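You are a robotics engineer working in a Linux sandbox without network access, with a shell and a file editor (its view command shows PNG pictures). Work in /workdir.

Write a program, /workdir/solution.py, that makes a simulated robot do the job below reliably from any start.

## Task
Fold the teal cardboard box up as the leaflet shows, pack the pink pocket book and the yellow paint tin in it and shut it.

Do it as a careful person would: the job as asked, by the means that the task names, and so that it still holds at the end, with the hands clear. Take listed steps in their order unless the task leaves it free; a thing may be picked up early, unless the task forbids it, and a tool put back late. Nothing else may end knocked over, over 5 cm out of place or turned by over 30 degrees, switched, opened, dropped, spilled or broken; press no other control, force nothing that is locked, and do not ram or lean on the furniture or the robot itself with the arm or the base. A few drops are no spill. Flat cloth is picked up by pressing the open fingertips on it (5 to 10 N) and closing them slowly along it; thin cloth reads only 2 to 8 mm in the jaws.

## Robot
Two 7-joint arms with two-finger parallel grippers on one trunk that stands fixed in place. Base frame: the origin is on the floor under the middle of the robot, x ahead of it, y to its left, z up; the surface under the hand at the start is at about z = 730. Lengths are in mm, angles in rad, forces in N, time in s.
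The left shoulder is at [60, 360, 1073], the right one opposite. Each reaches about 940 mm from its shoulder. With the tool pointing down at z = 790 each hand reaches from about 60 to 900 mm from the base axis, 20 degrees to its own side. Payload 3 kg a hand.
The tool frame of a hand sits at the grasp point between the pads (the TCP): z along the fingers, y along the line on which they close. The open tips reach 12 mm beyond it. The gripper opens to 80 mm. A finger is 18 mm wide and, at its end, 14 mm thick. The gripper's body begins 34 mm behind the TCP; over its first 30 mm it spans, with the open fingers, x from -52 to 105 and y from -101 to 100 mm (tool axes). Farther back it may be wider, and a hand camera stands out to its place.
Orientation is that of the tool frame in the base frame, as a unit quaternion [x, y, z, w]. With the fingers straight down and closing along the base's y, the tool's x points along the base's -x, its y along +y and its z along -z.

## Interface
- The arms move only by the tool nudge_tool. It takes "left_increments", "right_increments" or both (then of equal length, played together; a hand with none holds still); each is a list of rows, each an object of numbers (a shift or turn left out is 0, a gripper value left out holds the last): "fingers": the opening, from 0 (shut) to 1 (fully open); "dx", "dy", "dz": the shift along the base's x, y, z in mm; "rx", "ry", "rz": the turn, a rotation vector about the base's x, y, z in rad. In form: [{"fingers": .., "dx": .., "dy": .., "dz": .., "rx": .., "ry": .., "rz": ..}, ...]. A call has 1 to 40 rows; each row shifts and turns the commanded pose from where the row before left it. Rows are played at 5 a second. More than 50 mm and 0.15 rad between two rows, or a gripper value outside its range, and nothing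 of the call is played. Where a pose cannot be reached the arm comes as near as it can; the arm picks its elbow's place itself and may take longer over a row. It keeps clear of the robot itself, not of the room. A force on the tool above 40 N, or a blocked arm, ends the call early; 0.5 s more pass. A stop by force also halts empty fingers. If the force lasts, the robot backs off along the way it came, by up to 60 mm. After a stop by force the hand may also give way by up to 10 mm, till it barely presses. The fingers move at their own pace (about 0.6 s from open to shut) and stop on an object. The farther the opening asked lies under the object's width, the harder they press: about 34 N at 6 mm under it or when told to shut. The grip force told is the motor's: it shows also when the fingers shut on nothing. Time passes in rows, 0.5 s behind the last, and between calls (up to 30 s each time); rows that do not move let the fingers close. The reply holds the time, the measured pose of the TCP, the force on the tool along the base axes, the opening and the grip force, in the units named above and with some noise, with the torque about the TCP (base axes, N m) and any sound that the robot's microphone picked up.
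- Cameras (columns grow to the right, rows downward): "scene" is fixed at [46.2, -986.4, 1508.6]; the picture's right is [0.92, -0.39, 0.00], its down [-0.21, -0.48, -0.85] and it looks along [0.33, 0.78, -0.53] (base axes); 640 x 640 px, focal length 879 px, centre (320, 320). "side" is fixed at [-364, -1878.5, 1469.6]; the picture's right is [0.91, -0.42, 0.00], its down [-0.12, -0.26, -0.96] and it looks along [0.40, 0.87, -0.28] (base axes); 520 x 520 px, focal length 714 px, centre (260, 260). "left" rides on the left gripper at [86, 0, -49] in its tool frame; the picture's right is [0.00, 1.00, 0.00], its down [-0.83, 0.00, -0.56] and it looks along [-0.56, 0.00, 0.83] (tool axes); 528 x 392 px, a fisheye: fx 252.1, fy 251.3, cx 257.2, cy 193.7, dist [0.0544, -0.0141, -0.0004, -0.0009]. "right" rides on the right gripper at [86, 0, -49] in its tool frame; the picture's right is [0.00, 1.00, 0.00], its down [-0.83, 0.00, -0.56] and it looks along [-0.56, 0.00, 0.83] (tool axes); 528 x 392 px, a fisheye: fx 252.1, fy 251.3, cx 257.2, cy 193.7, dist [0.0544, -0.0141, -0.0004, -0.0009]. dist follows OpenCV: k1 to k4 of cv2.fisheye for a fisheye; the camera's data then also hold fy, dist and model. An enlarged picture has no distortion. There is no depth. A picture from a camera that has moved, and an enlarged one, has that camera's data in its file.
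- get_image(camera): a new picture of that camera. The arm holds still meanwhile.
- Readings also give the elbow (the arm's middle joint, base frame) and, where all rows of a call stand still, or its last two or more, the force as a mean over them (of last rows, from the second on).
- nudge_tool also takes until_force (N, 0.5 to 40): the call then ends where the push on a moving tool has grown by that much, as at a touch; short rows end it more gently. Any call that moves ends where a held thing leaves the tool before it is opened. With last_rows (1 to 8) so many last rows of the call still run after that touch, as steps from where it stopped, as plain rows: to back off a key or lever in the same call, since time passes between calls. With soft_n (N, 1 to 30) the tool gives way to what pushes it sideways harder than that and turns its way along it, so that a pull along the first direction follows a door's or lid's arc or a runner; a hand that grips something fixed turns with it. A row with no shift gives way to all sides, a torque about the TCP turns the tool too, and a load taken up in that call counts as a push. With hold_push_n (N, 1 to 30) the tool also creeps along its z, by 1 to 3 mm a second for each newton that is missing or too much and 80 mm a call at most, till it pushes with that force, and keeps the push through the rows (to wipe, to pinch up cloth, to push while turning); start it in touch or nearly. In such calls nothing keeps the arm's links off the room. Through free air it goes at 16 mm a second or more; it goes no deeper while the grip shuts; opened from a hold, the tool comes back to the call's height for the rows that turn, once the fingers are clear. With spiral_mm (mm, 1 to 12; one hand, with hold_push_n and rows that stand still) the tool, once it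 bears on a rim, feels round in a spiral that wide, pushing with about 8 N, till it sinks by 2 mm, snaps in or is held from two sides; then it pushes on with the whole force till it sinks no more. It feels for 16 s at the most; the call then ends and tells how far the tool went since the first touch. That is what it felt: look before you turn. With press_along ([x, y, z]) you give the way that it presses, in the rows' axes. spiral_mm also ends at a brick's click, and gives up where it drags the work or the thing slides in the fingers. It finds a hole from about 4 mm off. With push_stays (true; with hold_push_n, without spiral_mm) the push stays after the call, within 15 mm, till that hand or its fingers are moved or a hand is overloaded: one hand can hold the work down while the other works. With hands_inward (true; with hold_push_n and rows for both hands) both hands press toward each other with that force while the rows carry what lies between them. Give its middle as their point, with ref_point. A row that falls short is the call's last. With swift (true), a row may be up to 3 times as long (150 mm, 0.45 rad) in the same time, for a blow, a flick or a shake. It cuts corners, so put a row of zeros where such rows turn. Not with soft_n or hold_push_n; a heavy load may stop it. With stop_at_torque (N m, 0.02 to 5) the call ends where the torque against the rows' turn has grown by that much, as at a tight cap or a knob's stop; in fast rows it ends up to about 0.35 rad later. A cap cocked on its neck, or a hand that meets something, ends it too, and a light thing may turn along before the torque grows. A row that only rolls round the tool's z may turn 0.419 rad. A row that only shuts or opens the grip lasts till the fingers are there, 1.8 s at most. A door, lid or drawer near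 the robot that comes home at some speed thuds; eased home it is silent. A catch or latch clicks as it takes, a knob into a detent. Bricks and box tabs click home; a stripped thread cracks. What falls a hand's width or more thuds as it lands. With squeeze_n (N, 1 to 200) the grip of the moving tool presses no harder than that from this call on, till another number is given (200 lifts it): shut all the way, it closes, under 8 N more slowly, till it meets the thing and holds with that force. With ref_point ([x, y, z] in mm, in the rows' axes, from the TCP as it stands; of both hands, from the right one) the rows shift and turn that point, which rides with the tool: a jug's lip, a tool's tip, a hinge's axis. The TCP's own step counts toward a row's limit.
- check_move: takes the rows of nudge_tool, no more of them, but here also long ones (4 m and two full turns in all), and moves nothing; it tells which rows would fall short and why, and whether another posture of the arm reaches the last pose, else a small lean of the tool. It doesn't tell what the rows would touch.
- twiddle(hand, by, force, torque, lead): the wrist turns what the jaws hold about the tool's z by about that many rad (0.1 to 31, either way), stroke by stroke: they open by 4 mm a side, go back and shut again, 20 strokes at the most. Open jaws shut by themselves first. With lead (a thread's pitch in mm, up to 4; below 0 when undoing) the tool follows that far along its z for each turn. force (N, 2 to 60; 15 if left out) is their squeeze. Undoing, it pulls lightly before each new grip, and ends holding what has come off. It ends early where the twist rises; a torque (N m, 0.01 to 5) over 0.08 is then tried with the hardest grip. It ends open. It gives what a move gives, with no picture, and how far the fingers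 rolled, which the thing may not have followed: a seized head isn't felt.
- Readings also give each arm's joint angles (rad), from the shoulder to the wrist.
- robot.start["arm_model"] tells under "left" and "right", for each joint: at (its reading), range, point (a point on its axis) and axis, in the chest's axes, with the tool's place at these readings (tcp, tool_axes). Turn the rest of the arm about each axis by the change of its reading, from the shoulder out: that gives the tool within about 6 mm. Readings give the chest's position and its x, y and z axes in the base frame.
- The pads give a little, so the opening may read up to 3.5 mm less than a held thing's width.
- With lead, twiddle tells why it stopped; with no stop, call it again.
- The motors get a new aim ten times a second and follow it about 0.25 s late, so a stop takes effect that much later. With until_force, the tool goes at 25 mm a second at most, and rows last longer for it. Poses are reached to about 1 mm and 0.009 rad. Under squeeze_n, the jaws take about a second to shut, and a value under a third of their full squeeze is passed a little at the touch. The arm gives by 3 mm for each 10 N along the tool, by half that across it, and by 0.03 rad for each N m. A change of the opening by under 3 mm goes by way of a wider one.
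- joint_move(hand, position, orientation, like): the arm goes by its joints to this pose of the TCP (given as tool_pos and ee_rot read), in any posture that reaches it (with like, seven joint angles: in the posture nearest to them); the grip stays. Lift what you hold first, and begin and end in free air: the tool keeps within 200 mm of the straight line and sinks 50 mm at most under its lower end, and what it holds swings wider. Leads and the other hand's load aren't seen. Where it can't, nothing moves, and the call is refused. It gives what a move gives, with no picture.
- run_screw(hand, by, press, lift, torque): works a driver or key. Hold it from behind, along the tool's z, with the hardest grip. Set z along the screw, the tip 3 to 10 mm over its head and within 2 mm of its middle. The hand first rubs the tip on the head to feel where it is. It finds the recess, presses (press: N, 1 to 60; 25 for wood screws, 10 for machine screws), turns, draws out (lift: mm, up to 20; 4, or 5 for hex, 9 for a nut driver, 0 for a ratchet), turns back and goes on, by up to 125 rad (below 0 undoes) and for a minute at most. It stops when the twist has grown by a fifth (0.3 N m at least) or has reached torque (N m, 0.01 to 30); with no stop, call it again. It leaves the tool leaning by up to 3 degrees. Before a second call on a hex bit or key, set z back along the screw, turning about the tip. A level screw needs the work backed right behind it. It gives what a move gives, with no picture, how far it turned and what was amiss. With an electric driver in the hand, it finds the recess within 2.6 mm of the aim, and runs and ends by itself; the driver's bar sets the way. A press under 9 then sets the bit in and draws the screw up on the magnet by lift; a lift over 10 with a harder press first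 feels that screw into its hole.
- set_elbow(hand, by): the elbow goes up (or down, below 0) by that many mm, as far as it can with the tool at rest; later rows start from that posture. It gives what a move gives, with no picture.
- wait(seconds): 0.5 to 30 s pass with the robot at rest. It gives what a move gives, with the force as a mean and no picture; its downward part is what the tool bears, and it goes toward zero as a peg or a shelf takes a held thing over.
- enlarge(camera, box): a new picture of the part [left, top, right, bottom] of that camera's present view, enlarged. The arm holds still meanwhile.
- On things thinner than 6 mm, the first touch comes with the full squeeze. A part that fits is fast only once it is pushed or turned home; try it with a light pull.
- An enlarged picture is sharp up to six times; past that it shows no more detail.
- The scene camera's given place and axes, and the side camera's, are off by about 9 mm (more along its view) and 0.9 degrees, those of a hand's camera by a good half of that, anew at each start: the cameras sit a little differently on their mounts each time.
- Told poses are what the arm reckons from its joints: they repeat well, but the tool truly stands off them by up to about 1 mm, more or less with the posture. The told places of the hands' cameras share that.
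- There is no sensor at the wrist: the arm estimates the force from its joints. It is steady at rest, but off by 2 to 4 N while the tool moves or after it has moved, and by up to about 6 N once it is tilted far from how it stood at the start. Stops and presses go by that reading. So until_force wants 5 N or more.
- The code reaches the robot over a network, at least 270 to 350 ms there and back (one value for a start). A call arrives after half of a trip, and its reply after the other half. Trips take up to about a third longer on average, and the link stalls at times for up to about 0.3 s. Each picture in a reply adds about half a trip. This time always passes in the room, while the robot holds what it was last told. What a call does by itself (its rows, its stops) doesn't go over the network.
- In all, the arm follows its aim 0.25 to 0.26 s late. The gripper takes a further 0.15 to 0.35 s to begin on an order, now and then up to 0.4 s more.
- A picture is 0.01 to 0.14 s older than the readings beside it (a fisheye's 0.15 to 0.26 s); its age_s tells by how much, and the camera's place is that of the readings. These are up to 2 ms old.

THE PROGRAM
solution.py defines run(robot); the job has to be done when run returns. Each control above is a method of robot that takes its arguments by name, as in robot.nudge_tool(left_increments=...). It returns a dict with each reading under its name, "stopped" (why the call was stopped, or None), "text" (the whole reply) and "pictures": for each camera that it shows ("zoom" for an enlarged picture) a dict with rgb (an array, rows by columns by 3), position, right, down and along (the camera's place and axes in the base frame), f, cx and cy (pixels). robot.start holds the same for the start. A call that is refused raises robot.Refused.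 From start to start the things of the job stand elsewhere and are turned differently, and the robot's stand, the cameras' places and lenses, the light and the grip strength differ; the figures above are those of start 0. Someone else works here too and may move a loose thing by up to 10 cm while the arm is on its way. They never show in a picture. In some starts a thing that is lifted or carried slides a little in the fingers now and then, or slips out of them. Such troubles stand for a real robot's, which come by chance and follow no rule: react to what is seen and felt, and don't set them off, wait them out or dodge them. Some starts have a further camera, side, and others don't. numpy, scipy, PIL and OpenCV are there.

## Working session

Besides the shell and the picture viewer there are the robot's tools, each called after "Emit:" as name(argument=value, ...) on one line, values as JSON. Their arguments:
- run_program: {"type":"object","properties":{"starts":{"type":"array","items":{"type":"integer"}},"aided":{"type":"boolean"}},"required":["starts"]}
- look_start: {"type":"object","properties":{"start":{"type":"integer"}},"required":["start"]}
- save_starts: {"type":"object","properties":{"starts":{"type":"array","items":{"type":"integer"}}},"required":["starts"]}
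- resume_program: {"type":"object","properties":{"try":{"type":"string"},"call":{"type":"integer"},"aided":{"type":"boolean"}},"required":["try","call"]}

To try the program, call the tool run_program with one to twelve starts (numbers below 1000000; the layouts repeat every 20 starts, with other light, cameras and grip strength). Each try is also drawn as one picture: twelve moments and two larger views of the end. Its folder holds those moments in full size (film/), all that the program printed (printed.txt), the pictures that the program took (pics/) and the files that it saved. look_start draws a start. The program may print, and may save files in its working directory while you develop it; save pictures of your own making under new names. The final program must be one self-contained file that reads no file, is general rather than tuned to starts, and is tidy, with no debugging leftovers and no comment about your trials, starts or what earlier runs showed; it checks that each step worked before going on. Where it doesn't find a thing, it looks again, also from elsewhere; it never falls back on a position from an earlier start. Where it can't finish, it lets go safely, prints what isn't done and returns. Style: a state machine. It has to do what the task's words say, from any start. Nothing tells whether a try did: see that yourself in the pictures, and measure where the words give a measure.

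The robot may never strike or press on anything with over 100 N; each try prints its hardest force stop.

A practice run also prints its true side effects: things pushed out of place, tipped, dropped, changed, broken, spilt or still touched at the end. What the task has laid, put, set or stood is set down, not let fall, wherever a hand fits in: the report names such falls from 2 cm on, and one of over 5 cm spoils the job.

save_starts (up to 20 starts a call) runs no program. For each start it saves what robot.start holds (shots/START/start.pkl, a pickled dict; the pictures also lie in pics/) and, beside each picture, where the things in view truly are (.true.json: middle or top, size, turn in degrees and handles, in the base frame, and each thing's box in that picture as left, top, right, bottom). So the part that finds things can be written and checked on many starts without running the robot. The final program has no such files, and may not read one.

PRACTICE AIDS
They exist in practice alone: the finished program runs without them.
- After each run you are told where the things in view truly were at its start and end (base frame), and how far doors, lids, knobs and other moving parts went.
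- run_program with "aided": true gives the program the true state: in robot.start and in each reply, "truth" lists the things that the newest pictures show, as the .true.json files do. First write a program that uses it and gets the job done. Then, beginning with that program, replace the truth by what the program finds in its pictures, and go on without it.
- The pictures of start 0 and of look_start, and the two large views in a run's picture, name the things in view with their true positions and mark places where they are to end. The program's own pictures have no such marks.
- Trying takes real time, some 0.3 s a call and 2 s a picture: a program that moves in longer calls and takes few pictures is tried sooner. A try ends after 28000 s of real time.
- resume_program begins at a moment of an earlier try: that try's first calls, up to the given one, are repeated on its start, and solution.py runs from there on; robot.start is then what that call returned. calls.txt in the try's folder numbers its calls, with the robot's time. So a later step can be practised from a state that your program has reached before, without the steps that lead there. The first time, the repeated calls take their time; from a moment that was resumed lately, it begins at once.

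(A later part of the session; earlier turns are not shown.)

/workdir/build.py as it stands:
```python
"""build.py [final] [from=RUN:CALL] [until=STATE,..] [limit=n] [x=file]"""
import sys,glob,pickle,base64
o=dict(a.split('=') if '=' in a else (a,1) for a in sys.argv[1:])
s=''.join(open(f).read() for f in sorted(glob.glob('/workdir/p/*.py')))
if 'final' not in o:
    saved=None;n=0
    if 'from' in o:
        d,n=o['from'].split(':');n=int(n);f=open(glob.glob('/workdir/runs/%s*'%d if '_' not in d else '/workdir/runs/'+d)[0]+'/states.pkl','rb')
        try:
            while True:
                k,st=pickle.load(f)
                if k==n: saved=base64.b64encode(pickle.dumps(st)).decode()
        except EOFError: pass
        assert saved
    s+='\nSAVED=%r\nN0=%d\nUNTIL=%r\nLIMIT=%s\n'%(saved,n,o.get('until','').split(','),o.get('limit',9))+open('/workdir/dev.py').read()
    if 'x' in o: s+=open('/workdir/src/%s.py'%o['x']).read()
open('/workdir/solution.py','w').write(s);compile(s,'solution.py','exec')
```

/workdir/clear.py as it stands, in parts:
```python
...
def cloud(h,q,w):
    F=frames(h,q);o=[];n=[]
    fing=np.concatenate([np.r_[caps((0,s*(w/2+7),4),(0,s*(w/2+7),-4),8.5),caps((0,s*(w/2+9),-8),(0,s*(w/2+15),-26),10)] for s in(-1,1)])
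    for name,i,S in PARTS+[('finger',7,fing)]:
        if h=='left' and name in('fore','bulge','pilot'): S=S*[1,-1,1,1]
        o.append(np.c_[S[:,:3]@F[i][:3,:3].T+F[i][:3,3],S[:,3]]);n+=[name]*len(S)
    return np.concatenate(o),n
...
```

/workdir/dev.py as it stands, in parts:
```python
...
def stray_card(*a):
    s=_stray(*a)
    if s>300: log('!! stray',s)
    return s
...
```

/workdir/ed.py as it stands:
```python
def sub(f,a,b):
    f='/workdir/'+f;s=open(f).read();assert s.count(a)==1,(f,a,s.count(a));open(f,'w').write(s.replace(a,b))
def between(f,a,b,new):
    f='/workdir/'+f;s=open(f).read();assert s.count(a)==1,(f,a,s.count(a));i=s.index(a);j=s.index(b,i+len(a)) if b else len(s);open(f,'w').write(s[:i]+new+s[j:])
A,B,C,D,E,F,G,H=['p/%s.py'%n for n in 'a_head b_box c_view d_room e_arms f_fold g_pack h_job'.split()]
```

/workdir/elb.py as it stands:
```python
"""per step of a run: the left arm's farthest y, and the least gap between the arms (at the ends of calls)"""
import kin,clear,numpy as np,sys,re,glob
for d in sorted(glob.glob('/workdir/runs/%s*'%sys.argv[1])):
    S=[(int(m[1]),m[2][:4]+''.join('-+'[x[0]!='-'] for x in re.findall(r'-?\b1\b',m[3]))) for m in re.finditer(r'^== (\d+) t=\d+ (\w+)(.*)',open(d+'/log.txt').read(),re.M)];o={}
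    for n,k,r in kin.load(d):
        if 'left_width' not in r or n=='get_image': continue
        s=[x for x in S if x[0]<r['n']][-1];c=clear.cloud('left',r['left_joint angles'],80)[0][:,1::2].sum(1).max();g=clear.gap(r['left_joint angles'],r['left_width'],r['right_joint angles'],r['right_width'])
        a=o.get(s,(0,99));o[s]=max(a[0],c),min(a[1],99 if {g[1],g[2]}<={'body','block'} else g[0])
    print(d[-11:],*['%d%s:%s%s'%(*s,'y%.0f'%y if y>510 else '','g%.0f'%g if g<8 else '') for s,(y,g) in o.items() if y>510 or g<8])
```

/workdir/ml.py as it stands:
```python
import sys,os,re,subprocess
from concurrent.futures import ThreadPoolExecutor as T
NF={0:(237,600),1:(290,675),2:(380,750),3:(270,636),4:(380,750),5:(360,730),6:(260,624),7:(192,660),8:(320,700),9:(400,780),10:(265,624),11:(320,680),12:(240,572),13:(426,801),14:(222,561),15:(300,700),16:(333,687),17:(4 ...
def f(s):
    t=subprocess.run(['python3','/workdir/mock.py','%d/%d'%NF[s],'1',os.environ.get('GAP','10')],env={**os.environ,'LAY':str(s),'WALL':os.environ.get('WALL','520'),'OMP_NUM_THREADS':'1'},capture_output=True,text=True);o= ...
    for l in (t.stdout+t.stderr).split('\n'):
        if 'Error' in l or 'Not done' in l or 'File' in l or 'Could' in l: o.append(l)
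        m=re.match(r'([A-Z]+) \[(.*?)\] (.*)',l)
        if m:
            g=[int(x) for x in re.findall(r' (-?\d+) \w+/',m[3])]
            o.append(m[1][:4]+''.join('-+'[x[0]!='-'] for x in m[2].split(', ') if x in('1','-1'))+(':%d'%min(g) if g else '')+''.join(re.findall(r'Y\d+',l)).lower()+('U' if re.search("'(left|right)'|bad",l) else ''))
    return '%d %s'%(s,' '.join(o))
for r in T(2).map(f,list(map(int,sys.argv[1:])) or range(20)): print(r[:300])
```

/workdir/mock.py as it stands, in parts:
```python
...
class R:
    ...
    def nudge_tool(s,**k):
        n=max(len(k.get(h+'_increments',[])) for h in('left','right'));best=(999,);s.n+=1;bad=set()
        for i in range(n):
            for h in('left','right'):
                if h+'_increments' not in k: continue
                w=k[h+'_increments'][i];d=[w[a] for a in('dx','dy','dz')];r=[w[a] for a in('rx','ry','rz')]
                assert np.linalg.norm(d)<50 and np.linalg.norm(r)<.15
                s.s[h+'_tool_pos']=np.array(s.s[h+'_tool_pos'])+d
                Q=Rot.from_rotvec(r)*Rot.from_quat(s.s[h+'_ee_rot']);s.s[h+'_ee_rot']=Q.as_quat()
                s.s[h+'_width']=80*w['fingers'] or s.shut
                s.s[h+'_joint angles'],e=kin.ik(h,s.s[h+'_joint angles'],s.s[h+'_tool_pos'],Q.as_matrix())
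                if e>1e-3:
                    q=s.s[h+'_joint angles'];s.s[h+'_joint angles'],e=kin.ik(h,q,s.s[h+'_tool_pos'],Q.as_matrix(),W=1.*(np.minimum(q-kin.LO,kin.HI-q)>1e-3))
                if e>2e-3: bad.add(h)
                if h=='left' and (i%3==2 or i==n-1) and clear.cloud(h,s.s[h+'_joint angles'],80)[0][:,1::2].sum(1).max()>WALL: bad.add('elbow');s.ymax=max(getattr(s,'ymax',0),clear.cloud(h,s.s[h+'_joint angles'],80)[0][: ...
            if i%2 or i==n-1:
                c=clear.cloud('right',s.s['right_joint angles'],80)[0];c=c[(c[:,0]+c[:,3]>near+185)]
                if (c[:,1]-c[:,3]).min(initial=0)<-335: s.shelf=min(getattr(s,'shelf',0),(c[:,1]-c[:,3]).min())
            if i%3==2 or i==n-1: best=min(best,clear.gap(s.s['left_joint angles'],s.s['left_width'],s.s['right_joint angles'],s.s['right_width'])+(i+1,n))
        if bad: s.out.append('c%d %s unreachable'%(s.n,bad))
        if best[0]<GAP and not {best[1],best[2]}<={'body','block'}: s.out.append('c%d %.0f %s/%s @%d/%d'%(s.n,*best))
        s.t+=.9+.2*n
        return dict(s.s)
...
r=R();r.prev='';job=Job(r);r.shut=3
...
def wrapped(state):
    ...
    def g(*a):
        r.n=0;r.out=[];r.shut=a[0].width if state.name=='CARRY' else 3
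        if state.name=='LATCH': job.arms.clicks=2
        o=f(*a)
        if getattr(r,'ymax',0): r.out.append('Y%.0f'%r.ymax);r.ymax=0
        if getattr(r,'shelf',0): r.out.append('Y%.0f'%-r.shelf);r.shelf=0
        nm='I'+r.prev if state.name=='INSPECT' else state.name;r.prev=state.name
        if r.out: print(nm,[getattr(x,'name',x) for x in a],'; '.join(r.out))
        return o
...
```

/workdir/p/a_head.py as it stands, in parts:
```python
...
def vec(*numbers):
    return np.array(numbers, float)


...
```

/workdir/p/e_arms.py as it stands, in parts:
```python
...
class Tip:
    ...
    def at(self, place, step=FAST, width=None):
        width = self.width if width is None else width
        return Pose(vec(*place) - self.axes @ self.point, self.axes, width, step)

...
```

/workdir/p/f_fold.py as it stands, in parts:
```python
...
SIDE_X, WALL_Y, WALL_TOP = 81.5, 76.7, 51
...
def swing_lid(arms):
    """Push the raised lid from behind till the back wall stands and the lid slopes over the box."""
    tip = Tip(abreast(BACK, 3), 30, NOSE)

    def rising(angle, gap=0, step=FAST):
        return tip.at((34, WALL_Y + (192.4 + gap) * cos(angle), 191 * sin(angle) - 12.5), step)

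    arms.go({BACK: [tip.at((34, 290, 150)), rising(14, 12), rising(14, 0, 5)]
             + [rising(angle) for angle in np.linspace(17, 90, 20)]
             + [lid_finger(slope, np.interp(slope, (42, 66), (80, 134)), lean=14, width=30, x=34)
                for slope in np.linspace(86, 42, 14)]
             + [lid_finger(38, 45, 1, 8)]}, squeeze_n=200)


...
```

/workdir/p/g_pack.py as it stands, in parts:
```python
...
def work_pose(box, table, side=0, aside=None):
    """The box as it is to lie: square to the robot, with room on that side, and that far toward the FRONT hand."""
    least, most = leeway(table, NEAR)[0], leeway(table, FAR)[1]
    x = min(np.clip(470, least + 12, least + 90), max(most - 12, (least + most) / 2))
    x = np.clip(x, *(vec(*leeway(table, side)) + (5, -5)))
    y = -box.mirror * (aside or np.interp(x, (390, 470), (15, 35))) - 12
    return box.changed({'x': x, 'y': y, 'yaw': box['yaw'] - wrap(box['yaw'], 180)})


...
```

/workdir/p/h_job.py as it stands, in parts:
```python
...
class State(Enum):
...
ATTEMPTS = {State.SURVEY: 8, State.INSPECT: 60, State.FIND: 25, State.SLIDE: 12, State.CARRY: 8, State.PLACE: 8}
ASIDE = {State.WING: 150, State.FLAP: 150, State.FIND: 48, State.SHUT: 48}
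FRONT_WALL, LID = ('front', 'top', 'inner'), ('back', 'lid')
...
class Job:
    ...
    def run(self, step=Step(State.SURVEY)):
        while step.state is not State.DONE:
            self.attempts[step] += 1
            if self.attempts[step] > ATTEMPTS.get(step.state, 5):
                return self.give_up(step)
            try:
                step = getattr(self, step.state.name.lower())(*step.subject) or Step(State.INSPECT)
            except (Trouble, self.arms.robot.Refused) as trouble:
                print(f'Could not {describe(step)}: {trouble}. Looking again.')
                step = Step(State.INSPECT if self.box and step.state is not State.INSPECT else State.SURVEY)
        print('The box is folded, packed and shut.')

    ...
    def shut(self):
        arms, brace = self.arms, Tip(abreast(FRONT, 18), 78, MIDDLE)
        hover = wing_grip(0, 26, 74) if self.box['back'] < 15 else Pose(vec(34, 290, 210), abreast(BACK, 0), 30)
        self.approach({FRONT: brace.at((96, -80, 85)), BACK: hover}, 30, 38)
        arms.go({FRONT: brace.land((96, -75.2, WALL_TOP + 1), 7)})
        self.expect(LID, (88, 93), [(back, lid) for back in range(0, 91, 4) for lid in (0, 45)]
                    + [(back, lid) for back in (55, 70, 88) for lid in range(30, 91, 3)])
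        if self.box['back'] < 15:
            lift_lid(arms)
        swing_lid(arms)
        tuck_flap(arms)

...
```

```bash
cd /workdir && python3 - <<'E'
from ed import *
sub('ml.py',"7:(192,660)","7:(245,660)")
between('mock.py',"                c=clear.cloud('right'","            if i%3==2 or i==n-1: best=","""                c,nn=clear.cloud('right',s.s['right_joint angles'],80);dd=np.hypot(np.maximum(0,near+205-c[:,0]),np.maximum(0,c[:,1]+340))-c[:,3]
                if dd.min()<12: s.shelf=min(getattr(s,'shelf',0) or (99,),(dd.min(),nn[dd.argmin()],s.n))
""")
sub('mock.py',"'Y%.0f'%-r.shelf","'Y0[%.0f,%s,c%d]'%r.shelf")
sub('ml.py',r"re.findall(r'Y\d+',l)",r"re.findall(r'Y\d+\S*',l)")
E
python3 ml.py | sed 's/ ROLL:4//'; LAY=5 python3 mock.py 360/730 1 10 | grep ROLL
```

```text
0 SIDE+y0[11,fore,c3] SIDE-y0[4,fore,c3] ISIDy0[4,fore,c1] SIDE+y0[2,fore,c1] SHUTy0[6,cam,c5]
1
2 SHUTy0[3,cam,c5]
3 SHUTy0[5,cam,c5]
4 FIND:9
5
6
7 SHUTy0[-15,fore,c2]
8
9 SHUTy0[0,cam,c5]
10 CARRy521
11
12
13 SLIDy520
14 EAR--:5
15 SHUTy0[-17,cam,c5]
16
17
18 SLIDy521 SHUTy0[8,fore,c2]
19 SHUTy0[0,cam,c5]
ROLL [] c7 4 pilot/body @31/31
```

```bash
cd /workdir && python3 - <<'E'
from ed import *
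sub(G,"least + 12, least + 90)","least + 12, least + 45)")
sub(G,"    y = -box.mirror * (aside or np.interp(x, (390, 470), (15, 35))) - 12\n","    y = -box.mirror * aside if aside else -box.mirror * np.interp(x, (390, 470), (15, 35)) - 12\n")
sub(H,"State.FIND: 48, State.SHUT: 48","State.FIND: 54, State.SHUT: 54")
sub(H,"State.WING: 150, State.FLAP: 150","State.WING: 154, State.FLAP: 154")
E
python3 ml.py | sed 's/ ROLL:4//' | grep ' .'
```

```text
0 SIDE+y0[11,fore,c3] SIDE-y0[4,fore,c3] ISIDy0[4,fore,c1] SIDE+y0[2,fore,c1] SHUTy0[7,cam,c5]
2 SHUTy0[3,cam,c5]
3 SHUTy0[5,cam,c5]
7 SHUTy0[-10,fore,c2]
9 SHUTy0[1,cam,c5]
10 CARRy521
13 SLIDy520
14 EAR--:5
15 SHUTy0[-12,cam,c5]
18 SLIDy521 SHUTy0[9,fore,c2]
19 SHUTy0[1,cam,c5]
```

```bash
cd /workdir && python3 - <<'E'
from ed import *
sub(G,"least + 12, least + 45)","least + 12, least + 30)")
sub(F,"tip.at((34, WALL_Y","tip.at((18, WALL_Y")
sub(F,"tip.at((34, 290, 150))","tip.at((18, 290, 150))")
sub(F,"x=34)","x=18)")
sub(H,"vec(34, 290, 210)","vec(18, 290, 210)")
E
python3 ml.py | sed 's/ ROLL:4//' | grep ' .'; python3 build.py limit=3
```

```text
0 SIDE+y0[11,fore,c3] SIDE-y0[4,fore,c3] ISIDy0[4,fore,c1] SIDE+y0[2,fore,c1]
7 SHUTy0[-1,fore,c2]
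10 CARRy521
13 SLIDy520
14 EAR--:5
15 SHUTy0[-1,cam,c5]
18 SLIDy521 SHUTy0[9,fore,c2]
```

Emit:
run_program(starts=[14,7,15,12,18,3], aided=true)

```text
start 14: the program ran to its end; ended at 427 s after 187 calls; force stops 3, the hardest at 40 N; side effects: none; picture: runs/073_start14/film.png
truly, at the start (base frame, mm): teal cardboard box middle [379.0, -26.0, 731.0], turned 4.0 degrees; pink pocket book middle [283.0, 337.0, 740.0], turned 177.0 degrees; teal cardboard box inside top [379.0, -24.0, 733.0], turned 4.0 degrees; yellow paint tin middle [506.0, 461.0, 739.0], turned 80.0 degrees; box leaflet middle [657.0, 141.0, 863.0], turned -76.0 degrees; teal cardboard box right side middle [485.0, -19.0, 731.0], turned to -0.0 degrees (shut 90.0, open 0.0); teal cardboard box right back ear middle [478.0, 81.0, 731.0], turned to 0.0 degrees (shut 90.0, open 0.0); teal cardboard box right front ear middle [491.0, -121.0, 731.0], turned to -0.0 degrees (shut 90.0, open 0.0); teal cardboard box right lid wing middle [462.0, 179.0, 731.0], turned to 0.0 degrees (shut 90.0, open 0.0); teal cardboard box back wall middle [373.0, 75.0, 731.0], turned to -0.0 degrees (shut 90.0, open 0.0); teal cardboard box lid flap middle [361.0, 261.0, 731.0], turned to 0.0 degrees (shut 90.0, open 0.0); teal cardboard box front wall middle [386.0, -126.0, 731.0], turned to -0.0 degrees (shut 90.0, open 0.0); teal cardboard box wall top middle [387.0, -153.0, 731.0], turned to -0.0 degrees (shut 90.0, open 0.0); teal cardboard box lid middle [367.0, 170.0, 731.0], turned to 0.0 degrees (shut 90.0, open 0.0); teal cardboard box inner wall middle [389.0, -180.0, 731.0], turned to 0.0 degrees (shut 90.0, open 0.0); teal cardboard box left side middle [274.0, -32.0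, 731.0], turned to -0.0 degrees (shut 90.0, open 0.0)
truly, at the end (base frame, mm): teal cardboard box middle [304.0, -8.0, 732.0], turned -4.0 degrees; pink pocket book middle [388.0, 392.0, 740.0], turned 177.0 degrees; teal cardboard box inside top [304.0, -7.0, 733.0], turned -4.0 degrees; yellow paint tin middle [506.0, 461.0, 739.0], turned 80.0 degrees; teal cardboard box right back ear middle [365.0, 63.0, 757.0], turned to 85.3 degrees (shut 90.0, open 0.0); teal cardboard box right front ear middle [353.0, -87.0, 757.0], turned to 85.9 degrees (shut 90.0, open 0.0); teal cardboard box back wall middle [311.0, 92.0, 732.0], turned to -0.0 degrees (shut 90.0, open 0.0); teal cardboard box right side middle [387.0, -14.0, 756.0], turned to 86.6 degrees (shut 90.0, open 0.0); teal cardboard box left back ear middle [252.0, 71.0, 758.0], turned to 84.6 degrees (shut 90.0, open 0.0); teal cardboard box front wall middle [298.0, -109.0, 732.0], turned to 0.1 degrees (shut 90.0, open 0.0); teal cardboard box wall top middle [296.0, -136.0, 732.0], turned to -0.0 degrees (shut 90.0, open 0.0); teal cardboard box inner wall middle [294.0, -163.0, 732.0], turned to -0.0 degrees (shut 90.0, open 0.0); teal cardboard box lid middle [317.0, 188.0, 732.0], turned to 0.0 degrees (shut 90.0, open 0.0); teal cardboard box right lid wing middle [412.0, 185.0, 732.0], turned to 0.4 degrees (shut 90.0, open 0.0); teal cardboard box left front ear middle [244.0, -83.0, 758.0], turned to 79.5 degrees (shut 90.0, open 0.0); teal cardboard box left side middle [220.0, -3.0, 756.0], turned to 83.9 degrees (shut 90.0, open 0.0)
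truly, parts that move: teal cardboard box right side turns from 90 (shut) to 0 (open) degrees: -0 at the start, -0 to 145.6 on the way, 86.6 at the end; teal cardboard box right back ear turns from 90 (shut) to 0 (open) degrees: 0 at the start, -21.6 to 85.6 on the way, 85.3 at the end; teal cardboard box right front ear turns from 90 (shut) to 0 (open) degrees: -0 at the start, -21.2 to 86.2 on the way, 85.9 at the end; teal cardboard box right lid wing turns from 90 (shut) to 0 (open) degrees: 0 at the start, 0 to 0.4 on the way, 0.4 at the end; teal cardboard box back wall turns from 90 (shut) to 0 (open) degrees: -0 at the start, -0.2 to 0.1 on the way, -0 at the end; teal cardboard box lid flap turns from 90 (shut) to 0 (open) degrees: 0 at the start, 0 to 0.2 on the way, 0.2 at the end; teal cardboard box front wall turns from 90 (shut) to 0 (open) degrees: -0 at the start, -0 to 0.3 on the way, 0.1 at the end; teal cardboard box wall top turns from 90 (shut) to 0 (open) degrees: -0 at the start, -0 to -0 on the way, -0 at the end

start 7: the program ran to its end; ended at 749 s after 307 calls; force stops 0; side effects: none; picture: runs/073_start7/film.png
truly, at the start (base frame, mm): teal cardboard box middle [417.0, -25.0, 731.0], turned -1.0 degrees; pink pocket book middle [344.0, 416.0, 740.0], turned -120.0 degrees; teal cardboard box inside top [417.0, -23.0, 733.0], turned -1.0 degrees; yellow paint tin middle [488.0, 416.0, 739.0], turned 17.0 degrees; teal cardboard box lid flap middle [422.0, 262.0, 731.0], turned to 0.0 degrees (shut 90.0, open 0.0); teal cardboard box right side middle [523.0, -27.0, 731.0], turned to -0.0 degrees (shut 90.0, open 0.0); teal cardboard box right front ear middle [521.0, -129.0, 731.0], turned to -0.0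 degrees (shut 90.0, open 0.0); teal cardboard box front wall middle [416.0, -126.0, 731.0], turned to -0.0 degrees (shut 90.0, open 0.0); teal cardboard box right back ear middle [524.0, 74.0, 731.0], turned to 0.0 degrees (shut 90.0, open 0.0); teal cardboard box back wall middle [419.0, 76.0, 731.0], turned to -0.0 degrees (shut 90.0, open 0.0); teal cardboard box wall top middle [415.0, -153.0, 731.0], turned to -0.0 degrees (shut 90.0, open 0.0); teal cardboard box inner wall middle [415.0, -180.0, 731.0], turned to 0.0 degrees (shut 90.0, open 0.0); teal cardboard box lid middle [420.0, 171.0, 731.0], turned to 0.0 degrees (shut 90.0, open 0.0); teal cardboard box left side middle [312.0, -23.0, 731.0], turned to -0.0 degrees (shut 90.0, open 0.0); teal cardboard box right lid wing middle [516.0, 173.0, 731.0], turned to 0.0 degrees (shut 90.0, open 0.0); teal cardboard box left front ear middle [310.0, -126.0, 731.0], turned to -0.0 degrees (shut 90.0, open 0.0)
truly, at the end (base frame, mm): teal cardboard box middle [399.0, -51.0, 731.0], turned 0.0 degrees; pink pocket book middle [405.0, -82.0, 743.0], turned -180.0 degrees; teal cardboard box inside top [399.0, -49.0, 733.0], turned 0.0 degrees; yellow paint tin middle [401.0, -8.0, 742.0], turned 0.0 degrees; teal cardboard box wall top middle [399.0, -124.0, 780.0], turned to 80.6 degrees (shut 90.0, open 0.0); teal cardboard box right front ear middle [451.0, -125.0, 756.0], turned to 89.6 degrees (shut 90.0, open 0.0); teal cardboard box inner wall middle [399.0, -121.0, 757.0], turned to 98.5 degrees (shut 90.0, open 0.0); teal cardboard box front wall middle [399.0, -128.0, 756.0], turned to 89.5 degrees (shut 90.0, open 0.0); teal cardboard box lid flap middle [399.0, -116.0, 757.0], turned to 86.0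 degrees (shut 90.0, open 0.0); teal cardboard box right lid wing middle [475.0, -47.0, 760.0], turned to 94.0 degrees (shut 90.0, open 0.0); teal cardboard box right side middle [481.0, -51.0, 756.0], turned to 89.5 degrees (shut 90.0, open 0.0); teal cardboard box lid middle [399.0, -44.0, 778.0], turned to 93.7 degrees (shut 90.0, open 0.0); teal cardboard box right back ear middle [454.0, 22.0, 756.0], turned to 89.4 degrees (shut 90.0, open 0.0); teal cardboard box left front ear middle [346.0, -124.0, 756.0], turned to 89.6 degrees (shut 90.0, open 0.0); teal cardboard box back wall middle [400.0, 27.0, 756.0], turned to 87.4 degrees (shut 90.0, open 0.0); teal cardboard box left back ear middle [345.0, 23.0, 756.0], turned to 89.4 degrees (shut 90.0, open 0.0)
truly, parts that move: teal cardboard box lid flap turns from 90 (shut) to 0 (open) degrees: 0 at the start, 0 to 132.7 on the way, 86 at the end; teal cardboard box right side turns from 90 (shut) to 0 (open) degrees: -0 at the start, -0 to 144.4 on the way, 89.5 at the end; teal cardboard box right front ear turns from 90 (shut) to 0 (open) degrees: -0 at the start, -18.1 to 91.3 on the way, 89.6 at the end; teal cardboard box front wall turns from 90 (shut) to 0 (open) degrees: -0 at the start, -0 to 90 on the way, 89.5 at the end; teal cardboard box right back ear turns from 90 (shut) to 0 (open) degrees: 0 at the start, -18.5 to 90.1 on the way, 89.4 at the end; teal cardboard box back wall turns from 90 (shut) to 0 (open) degrees: -0 at the start, -1.1 to 90.6 on the way, 87.4 at the end; teal cardboard box wall top turns from 90 (shut) to 0 (open) degrees: -0 at the start, -0 to 97.7 on the way, 80.6 at the end; teal cardboard box inner wall turns from 90 (shut) to 0 (open) degrees: 0 at the start, -0.2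 to 101.8 on the way, 98.5 at the end

start 15: the program ran to its end; ended at 432 s after 198 calls; force stops 7, the hardest at 47 N; side effects: none; picture: runs/073_start15/film.png
truly, at the start (base frame, mm): teal cardboard box middle [454.0, 91.0, 731.0], turned -168.0 degrees; pink pocket book middle [503.0, 390.0, 740.0], turned -37.0 degrees; teal cardboard box inside top [455.0, 89.0, 733.0], turned -168.0 degrees; yellow paint tin middle [690.0, 389.0, 739.0], turned -134.0 degrees; teal cardboard box left back ear middle [579.0, 16.0, 731.0], turned to 0.0 degrees (shut 90.0, open 0.0); teal cardboard box back wall middle [476.0, -8.0, 731.0], turned to -0.0 degrees (shut 90.0, open 0.0); teal cardboard box left lid wing middle [590.0, -83.0, 731.0], turned to 0.0 degrees (shut 90.0, open 0.0); teal cardboard box inner wall middle [421.0, 242.0, 731.0], turned to 0.0 degrees (shut 90.0, open 0.0); teal cardboard box lid middle [496.0, -101.0, 731.0], turned to 0.0 degrees (shut 90.0, open 0.0); teal cardboard box left side middle [557.0, 114.0, 731.0], turned to -0.0 degrees (shut 90.0, open 0.0); teal cardboard box wall top middle [427.0, 216.0, 731.0], turned to -0.0 degrees (shut 90.0, open 0.0); teal cardboard box right back ear middle [373.0, -30.0, 731.0], turned to 0.0 degrees (shut 90.0, open 0.0); teal cardboard box left front ear middle [535.0, 214.0, 731.0], turned to -0.0 degrees (shut 90.0, open 0.0); teal cardboard box front wall middle [433.0, 189.0, 731.0], turned to -0.0 degrees (shut 90.0, open 0.0); teal cardboard box right lid wing middle [404.0, -124.0, 731.0], turned to 0.0 degrees (shut 90.0, open 0.0); teal cardboard box lid flap middle [516.0, -190.0, 731.0], turned to 0.0 degrees (shut 90.0, open 0.0)
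truly, at the end (base frame, mm): teal cardboard box middle [485.0, 16.0, 731.0], turned -179.0 degrees; pink pocket book middle [503.0, 390.0, 740.0], turned -37.0 degrees; teal cardboard box inside top [485.0, 14.0, 733.0], turned -179.0 degrees; yellow paint tin middle [690.0, 389.0, 739.0], turned -134.0 degrees; teal cardboard box inner wall middle [484.0, 103.0, 786.0], turned to 55.1 degrees (shut 90.0, open 0.0); teal cardboard box wall top middle [484.0, 124.0, 771.0], turned to 46.4 degrees (shut 90.0, open 0.0); teal cardboard box front wall middle [484.0, 108.0, 750.0], turned to 48.1 degrees (shut 90.0, open 0.0); teal cardboard box left front ear middle [538.0, 92.0, 758.0], turned to 85.5 degrees (shut 90.0, open 0.0); teal cardboard box right front ear middle [429.0, 90.0, 758.0], turned to 86.1 degrees (shut 90.0, open 0.0); teal cardboard box lid middle [487.0, -181.0, 731.0], turned to -0.0 degrees (shut 90.0, open 0.0); teal cardboard box left back ear middle [542.0, -59.0, 757.0], turned to 84.7 degrees (shut 90.0, open 0.0); teal cardboard box right back ear middle [429.0, -61.0, 758.0], turned to 84.8 degrees (shut 90.0, open 0.0); teal cardboard box back wall middle [486.0, -85.0, 731.0], turned to 0.0 degrees (shut 90.0, open 0.0); teal cardboard box left lid wing middle [582.0, -183.0, 732.0], turned to 0.3 degrees (shut 90.0, open 0.0); teal cardboard box right lid wing middle [392.0, -185.0, 732.0], turned to 0.2 degrees (shut 90.0, open 0.0); teal cardboard box lid flap middle [488.0, -272.0, 732.0], turned to 0.2 degrees (shut 90.0, open 0.0)
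truly, parts that move: teal cardboard box left back ear turns from 90 (shut) to 0 (open) degrees: 0 at the start, -15.6 to 85.8 on the way, 84.7 at the end; teal cardboard box back wall turns from 90 (shut) to 0 (open) degrees: -0 at the start, -1.1 to 1.3 on the way, 0 at the end; teal cardboard box left lid wing turns from 90 (shut) to 0 (open) degrees: 0 at the start, 0 to 0.3 on the way, 0.3 at the end; teal cardboard box inner wall turns from 90 (shut) to 0 (open) degrees: 0 at the start, -0.6 to 108.8 on the way, 55.1 at the end; teal cardboard box lid turns from 90 (shut) to 0 (open) degrees: 0 at the start, -0.2 to 1.3 on the way, -0 at the end; teal cardboard box left side turns from 90 (shut) to 0 (open) degrees: -0 at the start, -0 to 143.3 on the way, 85.8 at the end; teal cardboard box wall top turns from 90 (shut) to 0 (open) degrees: -0 at the start, -0 to 97.2 on the way, 46.4 at the end; teal cardboard box right back ear turns from 90 (shut) to 0 (open) degrees: 0 at the start, -13.2 to 86 on the way, 84.8 at the end

start 12: the program ran to its end; ended at 1145 s after 506 calls; force stops 3, the hardest at 47 N; side effects: none; picture: runs/073_start12/film.png
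truly, at the start (base frame, mm): teal cardboard box middle [368.0, -9.0, 731.0], turned -19.0 degrees; pink pocket book middle [385.0, 350.0, 740.0], turned 110.0 degrees; teal cardboard box inside top [369.0, -8.0, 733.0], turned -19.0 degrees; yellow paint tin middle [609.0, 325.0, 739.0], turned -107.0 degrees; box leaflet middle [667.0, -14.0, 863.0], turned -95.0 degrees; teal cardboard box right side middle [468.0, -44.0, 731.0], turned to -0.0 degrees (shut 90.0, open 0.0); teal cardboard box right back ear middle [501.0, 51.0, 731.0], turned to 0.0 degrees (shut 90.0, open 0.0); teal cardboard box back wall middle [402.0, 86.0, 731.0], turned to -0.0 degrees (shut 90.0, open 0.0); teal cardboard box right front ear middle [434.0, -141.0, 731.0], turned to -0.0 degrees (shut 90.0, open 0.0); teal cardboard box lid flap middle [463.0, 262.0, 731.0], turned to 0.0 degrees (shut 90.0, open 0.0); teal cardboard box right lid wing middle [524.0, 148.0, 731.0], turned to 0.0 degrees (shut 90.0, open 0.0); teal cardboard box front wall middle [335.0, -104.0, 731.0], turned to -0.0 degrees (shut 90.0, open 0.0); teal cardboard box wall top middle [326.0, -130.0, 731.0], turned to -0.0 degrees (shut 90.0, open 0.0); teal cardboard box lid middle [433.0, 176.0, 731.0], turned to 0.0 degrees (shut 90.0, open 0.0); teal cardboard box inner wall middle [318.0, -156.0, 731.0], turned to 0.0 degrees (shut 90.0, open 0.0); teal cardboard box left side middle [269.0, 25.0, 731.0], turned to -0.0 degrees (shut 90.0, open 0.0)
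truly, at the end (base frame, mm): teal cardboard box middle [361.0, -58.0, 731.0], turned -1.0 degrees; pink pocket book middle [359.0, -87.0, 743.0], turned 179.0 degrees; teal cardboard box inside top [361.0, -56.0, 733.0], turned -1.0 degrees; yellow paint tin middle [361.0, -13.0, 742.0], turned 179.0 degrees; teal cardboard box right front ear middle [412.0, -132.0, 756.0], turned to 89.6 degrees (shut 90.0, open 0.0); teal cardboard box wall top middle [360.0, -131.0, 780.0], turned to 83.6 degrees (shut 90.0, open 0.0); teal cardboard box right lid wing middle [437.0, -55.0, 760.0], turned to 93.6 degrees (shut 90.0, open 0.0); teal cardboard box right side middle [443.0, -59.0, 756.0], turned to 89.5 degrees (shut 90.0, open 0.0); teal cardboard box lid flap middle [360.0, -123.0, 758.0], turned to 86.4 degrees (shut 90.0, open 0.0); teal cardboard box inner wall middle [360.0, -128.0, 757.0], turned to 95.5 degrees (shut 90.0, open 0.0); teal cardboard box front wall middle [360.0, -135.0, 756.0], turned to 89.4 degrees (shut 90.0, open 0.0); teal cardboard box lid middle [361.0, -51.0, 779.0], turned to 93.3 degrees (shut 90.0, open 0.0); teal cardboard box right back ear middle [417.0, 15.0, 756.0], turned to 89.4 degrees (shut 90.0, open 0.0); box leaflet middle [667.0, -14.0, 863.0], turned -95.0 degrees; teal cardboard box back wall middle [363.0, 20.0, 756.0], turned to 87.4 degrees (shut 90.0, open 0.0); teal cardboard box left front ear middle [307.0, -130.0, 756.0], turned to 89.6 degrees (shut 90.0, open 0.0)
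truly, parts that move: teal cardboard box right side turns from 90 (shut) to 0 (open) degrees: -0 at the start, -0 to 144.9 on the way, 89.5 at the end; teal cardboard box right back ear turns from 90 (shut) to 0 (open) degrees: 0 at the start, -19.8 to 90.1 on the way, 89.4 at the end; teal cardboard box back wall turns from 90 (shut) to 0 (open) degrees: -0 at the start, -1.1 to 90.6 on the way, 87.4 at the end; teal cardboard box right front ear turns from 90 (shut) to 0 (open) degrees: -0 at the start, -19.5 to 103.9 on the way, 89.6 at the end; teal cardboard box lid flap turns from 90 (shut) to 0 (open) degrees: 0 at the start, 0 to 133.8 on the way, 86.4 at the end; teal cardboard box right lid wing turns from 90 (shut) to 0 (open) degrees: 0 at the start, 0 to 158.7 on the way, 93.6 at the end; teal cardboard box front wall turns from 90 (shut) to 0 (open) degrees: -0 at the start, -0 to 90.5 on the way, 89.4 at the end; teal cardboard box wall top turns from 90 (shut) to 0 (open) degrees: -0 at the start, -0 to 97.6 on the way, 83.6 at the end

start 18: the program ran to its end; ended at 500 s after 234 calls; force stops 6, the hardest at 46 N; side effects: none; picture: runs/073_start18/film.png
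truly, at the start (base frame, mm): teal cardboard box middle [411.0, -2.0, 731.0], turned 20.0 degrees; pink pocket book middle [339.0, 469.0, 740.0], turned -156.0 degrees; teal cardboard box inside top [410.0, 0.0, 733.0], turned 20.0 degrees; yellow paint tin middle [547.0, 434.0, 739.0], turned 108.0 degrees; box leaflet middle [712.0, 35.0, 863.0], turned -82.0 degrees; teal cardboard box right side middle [511.0, 34.0, 731.0], turned to -0.0 degrees (shut 90.0, open 0.0); teal cardboard box right front ear middle [545.0, -63.0, 731.0], turned to -0.0 degrees (shut 90.0, open 0.0); teal cardboard box front wall middle [445.0, -97.0, 731.0], turned to -0.0 degrees (shut 90.0, open 0.0); teal cardboard box wall top middle [454.0, -122.0, 731.0], turned to -0.0 degrees (shut 90.0, open 0.0); teal cardboard box right back ear middle [477.0, 128.0, 731.0], turned to 0.0 degrees (shut 90.0, open 0.0); teal cardboard box inner wall middle [463.0, -148.0, 731.0], turned to 0.0 degrees (shut 90.0, open 0.0); teal cardboard box back wall middle [377.0, 93.0, 731.0], turned to -0.0 degrees (shut 90.0, open 0.0); teal cardboard box lid flap middle [315.0, 269.0, 731.0], turned to 0.0 degrees (shut 90.0, open 0.0); teal cardboard box left side middle [311.0, -37.0, 731.0], turned to 0.0 degrees (shut 90.0, open 0.0); teal cardboard box left front ear middle [346.0, -133.0, 731.0], turned to -0.0 degrees (shut 90.0, open 0.0); teal cardboard box right lid wing middle [434.0, 218.0, 731.0], turned to 0.0 degrees (shut 90.0, open 0.0)
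truly, at the end (base frame, mm): teal cardboard box middle [374.0, 31.0, 731.0], turned -2.0 degrees; pink pocket book middle [339.0, 469.0, 740.0], turned -156.0 degrees; teal cardboard box inside top [374.0, 33.0, 733.0], turned -2.0 degrees; yellow paint tin middle [547.0, 434.0, 739.0], turned 108.0 degrees; teal cardboard box right back ear middle [433.0, 105.0, 757.0], turned to 84.0 degrees (shut 90.0, open 0.0); teal cardboard box inner wall middle [370.0, -95.0, 772.0], turned to 17.1 degrees (shut 90.0, open 0.0); teal cardboard box right lid wing middle [476.0, 227.0, 732.0], turned to 0.2 degrees (shut 90.0, open 0.0); teal cardboard box right front ear middle [426.0, -46.0, 757.0], turned to 85.9 degrees (shut 90.0, open 0.0); teal cardboard box right side middle [457.0, 28.0, 756.0], turned to 86.2 degrees (shut 90.0, open 0.0); teal cardboard box back wall middle [377.0, 132.0, 731.0], turned to -0.0 degrees (shut 90.0, open 0.0); teal cardboard box wall top middle [370.0, -93.0, 746.0], turned to 59.2 degrees (shut 90.0, open 0.0); teal cardboard box lid middle [380.0, 227.0, 731.0], turned to 0.0 degrees (shut 90.0, open 0.0); teal cardboard box front wall middle [371.0, -69.0, 737.0], turned to 12.8 degrees (shut 90.0, open 0.0); teal cardboard box left back ear middle [318.0, 108.0, 759.0], turned to 85.3 degrees (shut 90.0, open 0.0); teal cardboard box left front ear middle [312.0, -54.0, 759.0], turned to 60.9 degrees (shut 90.0, open 0.0); box leaflet middle [712.0, 35.0, 863.0], turned -82.0 degrees
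truly, parts that move: teal cardboard box right side turns from 90 (shut) to 0 (open) degrees: -0 at the start, -0 to 144.5 on the way, 86.2 at the end; teal cardboard box right front ear turns from 90 (shut) to 0 (open) degrees: -0 at the start, -18.4 to 101.9 on the way, 85.9 at the end; teal cardboard box front wall turns from 90 (shut) to 0 (open) degrees: -0 at the start, -0 to 90.3 on the way, 12.8 at the end; teal cardboard box wall top turns from 90 (shut) to 0 (open) degrees: -0 at the start, -0 to 125.4 on the way, 59.2 at the end; teal cardboard box right back ear turns from 90 (shut) to 0 (open) degrees: 0 at the start, -18.8 to 85.1 on the way, 84 at the end; teal cardboard box inner wall turns from 90 (shut) to 0 (open) degrees: 0 at the start, -2 to 110.3 on the way, 17.1 at the end; teal cardboard box back wall turns from 90 (shut) to 0 (open) degrees: -0 at the start, -1.1 to 1.6 on the way, -0 at the end; teal cardboard box lid flap turns from 90 (shut) to 0 (open) degrees: 0 at the start, 0 to 0.1 on the way, 0.1 at the end

start 3: the program ran to its end; ended at 1471 s after 822 calls; force stops 0; side effects: none; picture: runs/073_start3/film.png
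truly, at the start (base frame, mm): teal cardboard box middle [469.0, 57.0, 731.0], turned -166.0 degrees; pink pocket book middle [351.0, 377.0, 740.0], turned 121.0 degrees; teal cardboard box inside top [470.0, 56.0, 733.0], turned -166.0 degrees; yellow paint tin middle [537.0, 371.0, 739.0], turned 111.0 degrees; teal cardboard box left back ear middle [596.0, -15.0, 731.0], turned to 0.0 degrees (shut 90.0, open 0.0); teal cardboard box left lid wing middle [609.0, -114.0, 731.0], turned to 0.0 degrees (shut 90.0, open 0.0); teal cardboard box back wall middle [493.0, -41.0, 731.0], turned to -0.0 degrees (shut 90.0, open 0.0); teal cardboard box left side middle [572.0, 82.0, 731.0], turned to -0.0 degrees (shut 90.0, open 0.0); box leaflet middle [742.0, 148.0, 863.0], turned -94.0 degrees; teal cardboard box lid middle [516.0, -133.0, 731.0], turned to 0.0 degrees (shut 90.0, open 0.0); teal cardboard box right back ear middle [391.0, -65.0, 731.0], turned to 0.0 degrees (shut 90.0, open 0.0); teal cardboard box lid flap middle [537.0, -222.0, 731.0], turned to 0.0 degrees (shut 90.0, open 0.0); teal cardboard box left front ear middle [548.0, 182.0, 731.0], turned to -0.0 degrees (shut 90.0, open 0.0); teal cardboard box right lid wing middle [424.0, -159.0, 731.0], turned to 0.0 degrees (shut 90.0, open 0.0); teal cardboard box inner wall middle [433.0, 208.0, 731.0], turned to 0.0 degrees (shut 90.0, open 0.0); teal cardboard box front wall middle [446.0, 155.0, 731.0], turned to -0.0 degrees (shut 90.0, open 0.0)
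truly, at the end (base frame, mm): teal cardboard box middle [407.0, 53.0, 731.0], turned -180.0 degrees; pink pocket book middle [408.0, 81.0, 743.0], turned -180.0 degrees; teal cardboard box inside top [407.0, 52.0, 733.0], turned -180.0 degrees; yellow paint tin middle [406.0, 7.0, 742.0], turned -179.0 degrees; teal cardboard box left lid wing middle [484.0, -145.0, 750.0], turned to 93.5 degrees (shut 90.0, open 0.0); teal cardboard box left front ear middle [459.0, 127.0, 756.0], turned to 89.6 degrees (shut 90.0, open 0.0); teal cardboard box wall top middle [406.0, 127.0, 780.0], turned to 79.8 degrees (shut 90.0, open 0.0); teal cardboard box front wall middle [406.0, 130.0, 756.0], turned to 89.5 degrees (shut 90.0, open 0.0); teal cardboard box inner wall middle [406.0, 123.0, 757.0], turned to 99.2 degrees (shut 90.0, open 0.0); teal cardboard box left side middle [489.0, 54.0, 756.0], turned to 88.7 degrees (shut 90.0, open 0.0); teal cardboard box lid flap middle [409.0, -218.0, 751.0], turned to 78.1 degrees (shut 90.0, open 0.0); teal cardboard box lid middle [408.0, -143.0, 732.0], turned to -0.0 degrees (shut 90.0, open 0.0); teal cardboard box left back ear middle [463.0, -23.0, 756.0], turned to 83.6 degrees (shut 90.0, open 0.0); teal cardboard box right front ear middle [353.0, 126.0, 756.0], turned to 89.6 degrees (shut 90.0, open 0.0); teal cardboard box back wall middle [408.0, -48.0, 732.0], turned to 0.0 degrees (shut 90.0, open 0.0); teal cardboard box right lid wing middle [332.0, -147.0, 750.0], turned to 93.7 degrees (shut 90.0, open 0.0)
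truly, parts that move: teal cardboard box left back ear turns from 90 (shut) to 0 (open) degrees: 0 at the start, -19.6 to 84.7 on the way, 83.6 at the end; teal cardboard box left lid wing turns from 90 (shut) to 0 (open) degrees: 0 at the start, 0 to 158.4 on the way, 93.5 at the end; teal cardboard box back wall turns from 90 (shut) to 0 (open) degrees: -0 at the start, -1.1 to 0.1 on the way, 0 at the end; teal cardboard box left side turns from 90 (shut) to 0 (open) degrees: -0 at the start, -0 to 144.8 on the way, 88.7 at the end; teal cardboard box lid turns from 90 (shut) to 0 (open) degrees: 0 at the start, -0.2 to 0.2 on the way, -0 at the end; teal cardboard box right back ear turns from 90 (shut) to 0 (open) degrees: 0 at the start, -18.4 to 85.9 on the way, 84.8 at the end; teal cardboard box lid flap turns from 90 (shut) to 0 (open) degrees: 0 at the start, 0 to 133.6 on the way, 78.1 at the end; teal cardboard box left front ear turns from 90 (shut) to 0 (open) degrees: -0 at the start, -19.2 to 93.1 on the way, 89.6 at the end
```

```bash
cd /workdir && sed -i 's/if s>300: log/if s>600: log/' dev.py && ./s.sh 073 | sed -E 's/ !! stray [345][0-9][0-9]//g; s/: stopped in row[^>{]*//g; s/Could not //g' | cut -c1-1500; python3 elb.py 073
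```

```text
#### 073_start12 506 1144.7: 0SURVEY>x368,y-10,ya-19 12FINDbook(-104,345,-51) 16SLIDEbook 20FINDbook(-57,406,-51) 27PLACE->x377,y-23,ya-9 38PLACE- 48SIDE->sN47(+5.8) 64PLACE+>sN47(+5.8),x348 75PLACE+>sN46(+5.2),x342 85SIDE+>sF78 101SIDE->sN83 114SIDE+>sF86 128EAR+->85 139EAR++>88 149EAR-+>88 161EAR-->86 172ROLL{left}>fr53,eFf90(+4.1),x351,y-46,ya7 200PLACE0>eFf89(+4.2),x364,y-26,ya1 210ROLL{46N}{47N} !! fold the front wall over the ears>y-20 223ROLL{44N}{left}>fr90 248LATCH{cc} 258PLACE-154>x386,y-145 269WING->97,x381 286PLACE+154>x341,y-154 297WING+>wN98(+4.7),92 314FLAP>fl80,wN98(+4.2) 330PLACE054>x360,y-53 342FINDbook(80,447,-69) 346CARRYbook{left} !! carry the pocket book: it slipped out of the fingers 357FINDbook(68,380,-62) 360CARRYbook{touch} 370FINDbook(-2,-32,1) 373FINDtin(243,382,74) 375CARRYtin{touch} 384FINDtin !! pack the paint tin: it is not in view 406FINDtin !! pack the paint tin: it is not in view 430FINDtin !! pack the paint tin: it is not in view 453FINDtin !! pack the paint tin: it is not in view 476FINDtin(-0,46,1) 483SHUT>ba83(-4.8),li95,fl78(-8.7),eNb83(-6.3),eFb85(-4.0),y-63(-5.5) !! The box is folded, packed and shut.
#### 073_start14 187 427.2: 0SURVEY>x380,y-25 12FINDbook(-75,367,-7) 16SLIDEbook 21FINDbook(35,415,-7) 28PLACE->x344 39SIDE->sN55(+8.5) 55PLACE+>sN51(+4.8),x308 65PLACE+>sN50(+4.4),x302 75SIDE+>sN51(+5.2),sF78 91SIDE->sN83,eNf0(+10.5),eNb0(+10.8) 104SIDE+{40N}>eNf0(+10.5),eNb0(+10.8),sF86,eFf0(+8.2),eFb0(+8.4) 119PLACE0{40N}{40N}>sN83(-4.0),eNf0(+10.5),eNb0(+10.8),eFf0(+8.2),eFb0(+8.4),x314 132EAR+->eNf0(+10.5),eNb0(+10.8),85,eFb0(+8.4) 144EAR++>eNf0(+10.5),eNb0(+10.8),87 154EAR-+>eNf0(+10.5),86 166EAR--{172 right hand out of reach, approached as far as the arm can: row 18 (row 18: the arm would meet the other arm; short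 by 5.0 mm and }{173 right hand out of reach, approached as far as the arm can: row 3 (row 3: the arm would meet the other arm; short by 7.0 mm and 0.}{174 right hand out of reach, approached as far as the arm can: row 2 (row 2: the arm would meet the other arm; short by 4.0 mm and 0.} !! fold an ear in: a pose is out of reach{176 left hand out of reach, approached as far as the arm can: row 4 (row 4: the arm would meet the other arm; short by 13.0 mm and 0.}{177 left hand out of reach, approached as far as the arm can: row 2 (row 2: the arm would meet the other arm; short by 3.0 mm and 0.0} !! see how far the box is folded: a pose is out of reach 177SURVEY{178 left hand out of reach, approached as far as the arm can: row 4 (row 4: the arm would meet the other arm; short by 15.0 mm and 0.}{179 left hand out of reach, approached as far as the arm can: row 1 (ro
#### 073_start15 198 431.7: 0SURVEY>x455,y92,ya-168 12PLACE-{40N}{40N}{40N}>x480,y35,ya-176 26PLACE->y25 35SIDE->sN46 51SIDE+>sF78 66SIDE->sN85 79SIDE+>sF85 92EAR+->85 103EAR++>86 113EAR-+>86 125EAR-->86 135ROLL{left}{left}>fr52,eNf95(+8.6),eFf93(+7.2),y41 164ROLL{47N}{46N} !! fold the front wall over the ears>eNf91(+5.1),eFf90(+4.3),ya-187 176PLACE0>eNf91(+5.4),eFf90(+4.7),y23,ya-180 186ROLL{44N}{46N} !! fold the front wall over the ears>eFf92(+6.0),y15 198ROLL halted
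#### 073_start18 234 500.1: 0SURVEY>x412,ya20 12PLACE-{40N}{40N}>x401,y-23,ya8 25PLACE->x393 34SIDE->sN49 50PLACE+>x382 61PLACE+>sN51(+4.0) 70SIDE+>sN51(+4.3),sF77 87SIDE->sN88,eNf0(+8.3),eNb0(+8.5) 100SIDE+>eNf0(+8.3),eNb0(+8.5),sF86 113EAR+->eNf0(+8.3),eNb0(+8.5),85 124EAR++>eNf0(+8.3),eNb0(+8.5),86 134EAR-+>eNf0(+8.3),86 146EAR-->85 156ROLL{40N}{left}{left}>fr52,eNf90(+4.0),x388,y-43 186PLACE0>eNf90(+4.3),x379,y-28 195ROLL{46N}{40N}{40N}{left} !! see how far the box is folded: it is not where it was 222SURVEY>fr90(+76.7),sN89(+7.4),eNf90(+28.6),x377(+2.8),y32 !! stray 6000 !! see how far the box is folded: it is not where it was 228SURVEY>fr90(+76.7),sN89(+7.4),eNf90(+28.6),x377(+2.5) !! stray 6000 !! see how far the box is folded: it is not where it was 234SURVEY halted
#### 073_start3 822 1470.8: 0SURVEY>x470,y57,ya-166 12PLACE->x417,y14,ya-175 24PLACE->x409,y8 34SIDE->sN47 50SIDE+>sF79 65SIDE->sN87 78SIDE+>sF85 91EAR+->84 102EAR++>85 112EAR-+>87 124EAR-->86 135ROLL{left}{cc}>fr90 164PLACE-154>y147 176WING->94,x401 193WING+>94 208FLAP>fl78 224PLACE054>x408,y50 235FINDbook(-56,-328,-59) 239SLIDEbook 243FINDbook(-25,-339,-59) 246CARRYbook{touch} 256FINDbook(0,-32,-0) 259FINDtin(131,-320,-69) 261CARRYtin{touch} 270FINDtin !! pack the paint tin: it is not in view 292FINDtin !! pack the paint tin: it is not in view 316FINDtin !! pack the paint tin: it is not in view 339FINDtin !! pack the paint tin: it is not in view 362FINDtin !! pack the paint tin: it is not in view 385FINDtin !! pack the paint tin: it is not in view 408FINDtin !! pack the paint tin: it is not in view 431FINDtin !! pack the paint tin: it is not in view 454FINDtin !! pack the paint tin: it is not in view 477FINDtin !! pack the paint tin: it is not in view 500FINDtin !! pack the paint tin: it is not in view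 523FINDtin !! pack the paint tin: it is not in view 546FINDtin !! pack the paint tin: it is not in view 569FINDtin !! pack the paint tin: it is not in view 592FINDtin !! pack the paint tin: it is not in view 615FINDtin !! pack the paint tin: it is not in view 638FINDtin !! pack the paint tin: it is not in view 661FINDtin !! pack the paint tin: it is not in view 684FINDtin !! pack the paint tin: it is not in view 707FINDtin !! pack the paint tin: it is not in view 730FINDtin !
#### 073_start7 307 748.2: 0SURVEY>x419,y-25 12SIDE->sN40 28PLACE+>x402 39SIDE+>sF77 56SIDE->sN87 69SIDE+>sF85 82EAR+->86 93EAR++>88 103EAR-+>89 115EAR-->84 125ROLL{left}{left}{cc}>fr90 154PLACE-154>y-147 165WING->96 182WING+>94 197FLAP>fl76 213PLACE054>y-48 225FINDbook(-58,462,60) 229SLIDEbook !! slide the pocket book: there is no free place for the pocket book 235FINDbook(-58,463,61) 238SLIDEbook 242FINDbook(-76,413,61) 245SLIDEbook 249FINDbook(-24,445,61) 252CARRYbook{touch} 262FINDbook(5,-32,0) 265FINDtin(87,464,18) 267CARRYtin{touch} 276FINDtin(2,42,-0) 284SHUT>ba81(-6.3),li95,fl79(-6.6),eFb82(-7.5),y-56(-5.8) !! The box is folded, packed and shut.
073_start12 172ROLL:g7 210ROLL:g8
073_start14 0SURV:y514 166EAR--:g-3 174INSP:g-3 177SURV:g2 179INSP:g2 181SURV:g-0
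073_start15 135ROLL:g6 186ROLL:g7
073_start18 0SURV:y525 156ROLL:g6 195ROLL:g7
/073_start3 135ROLL:g6
/073_start7 125ROLL:g6 267CARR:y518
```

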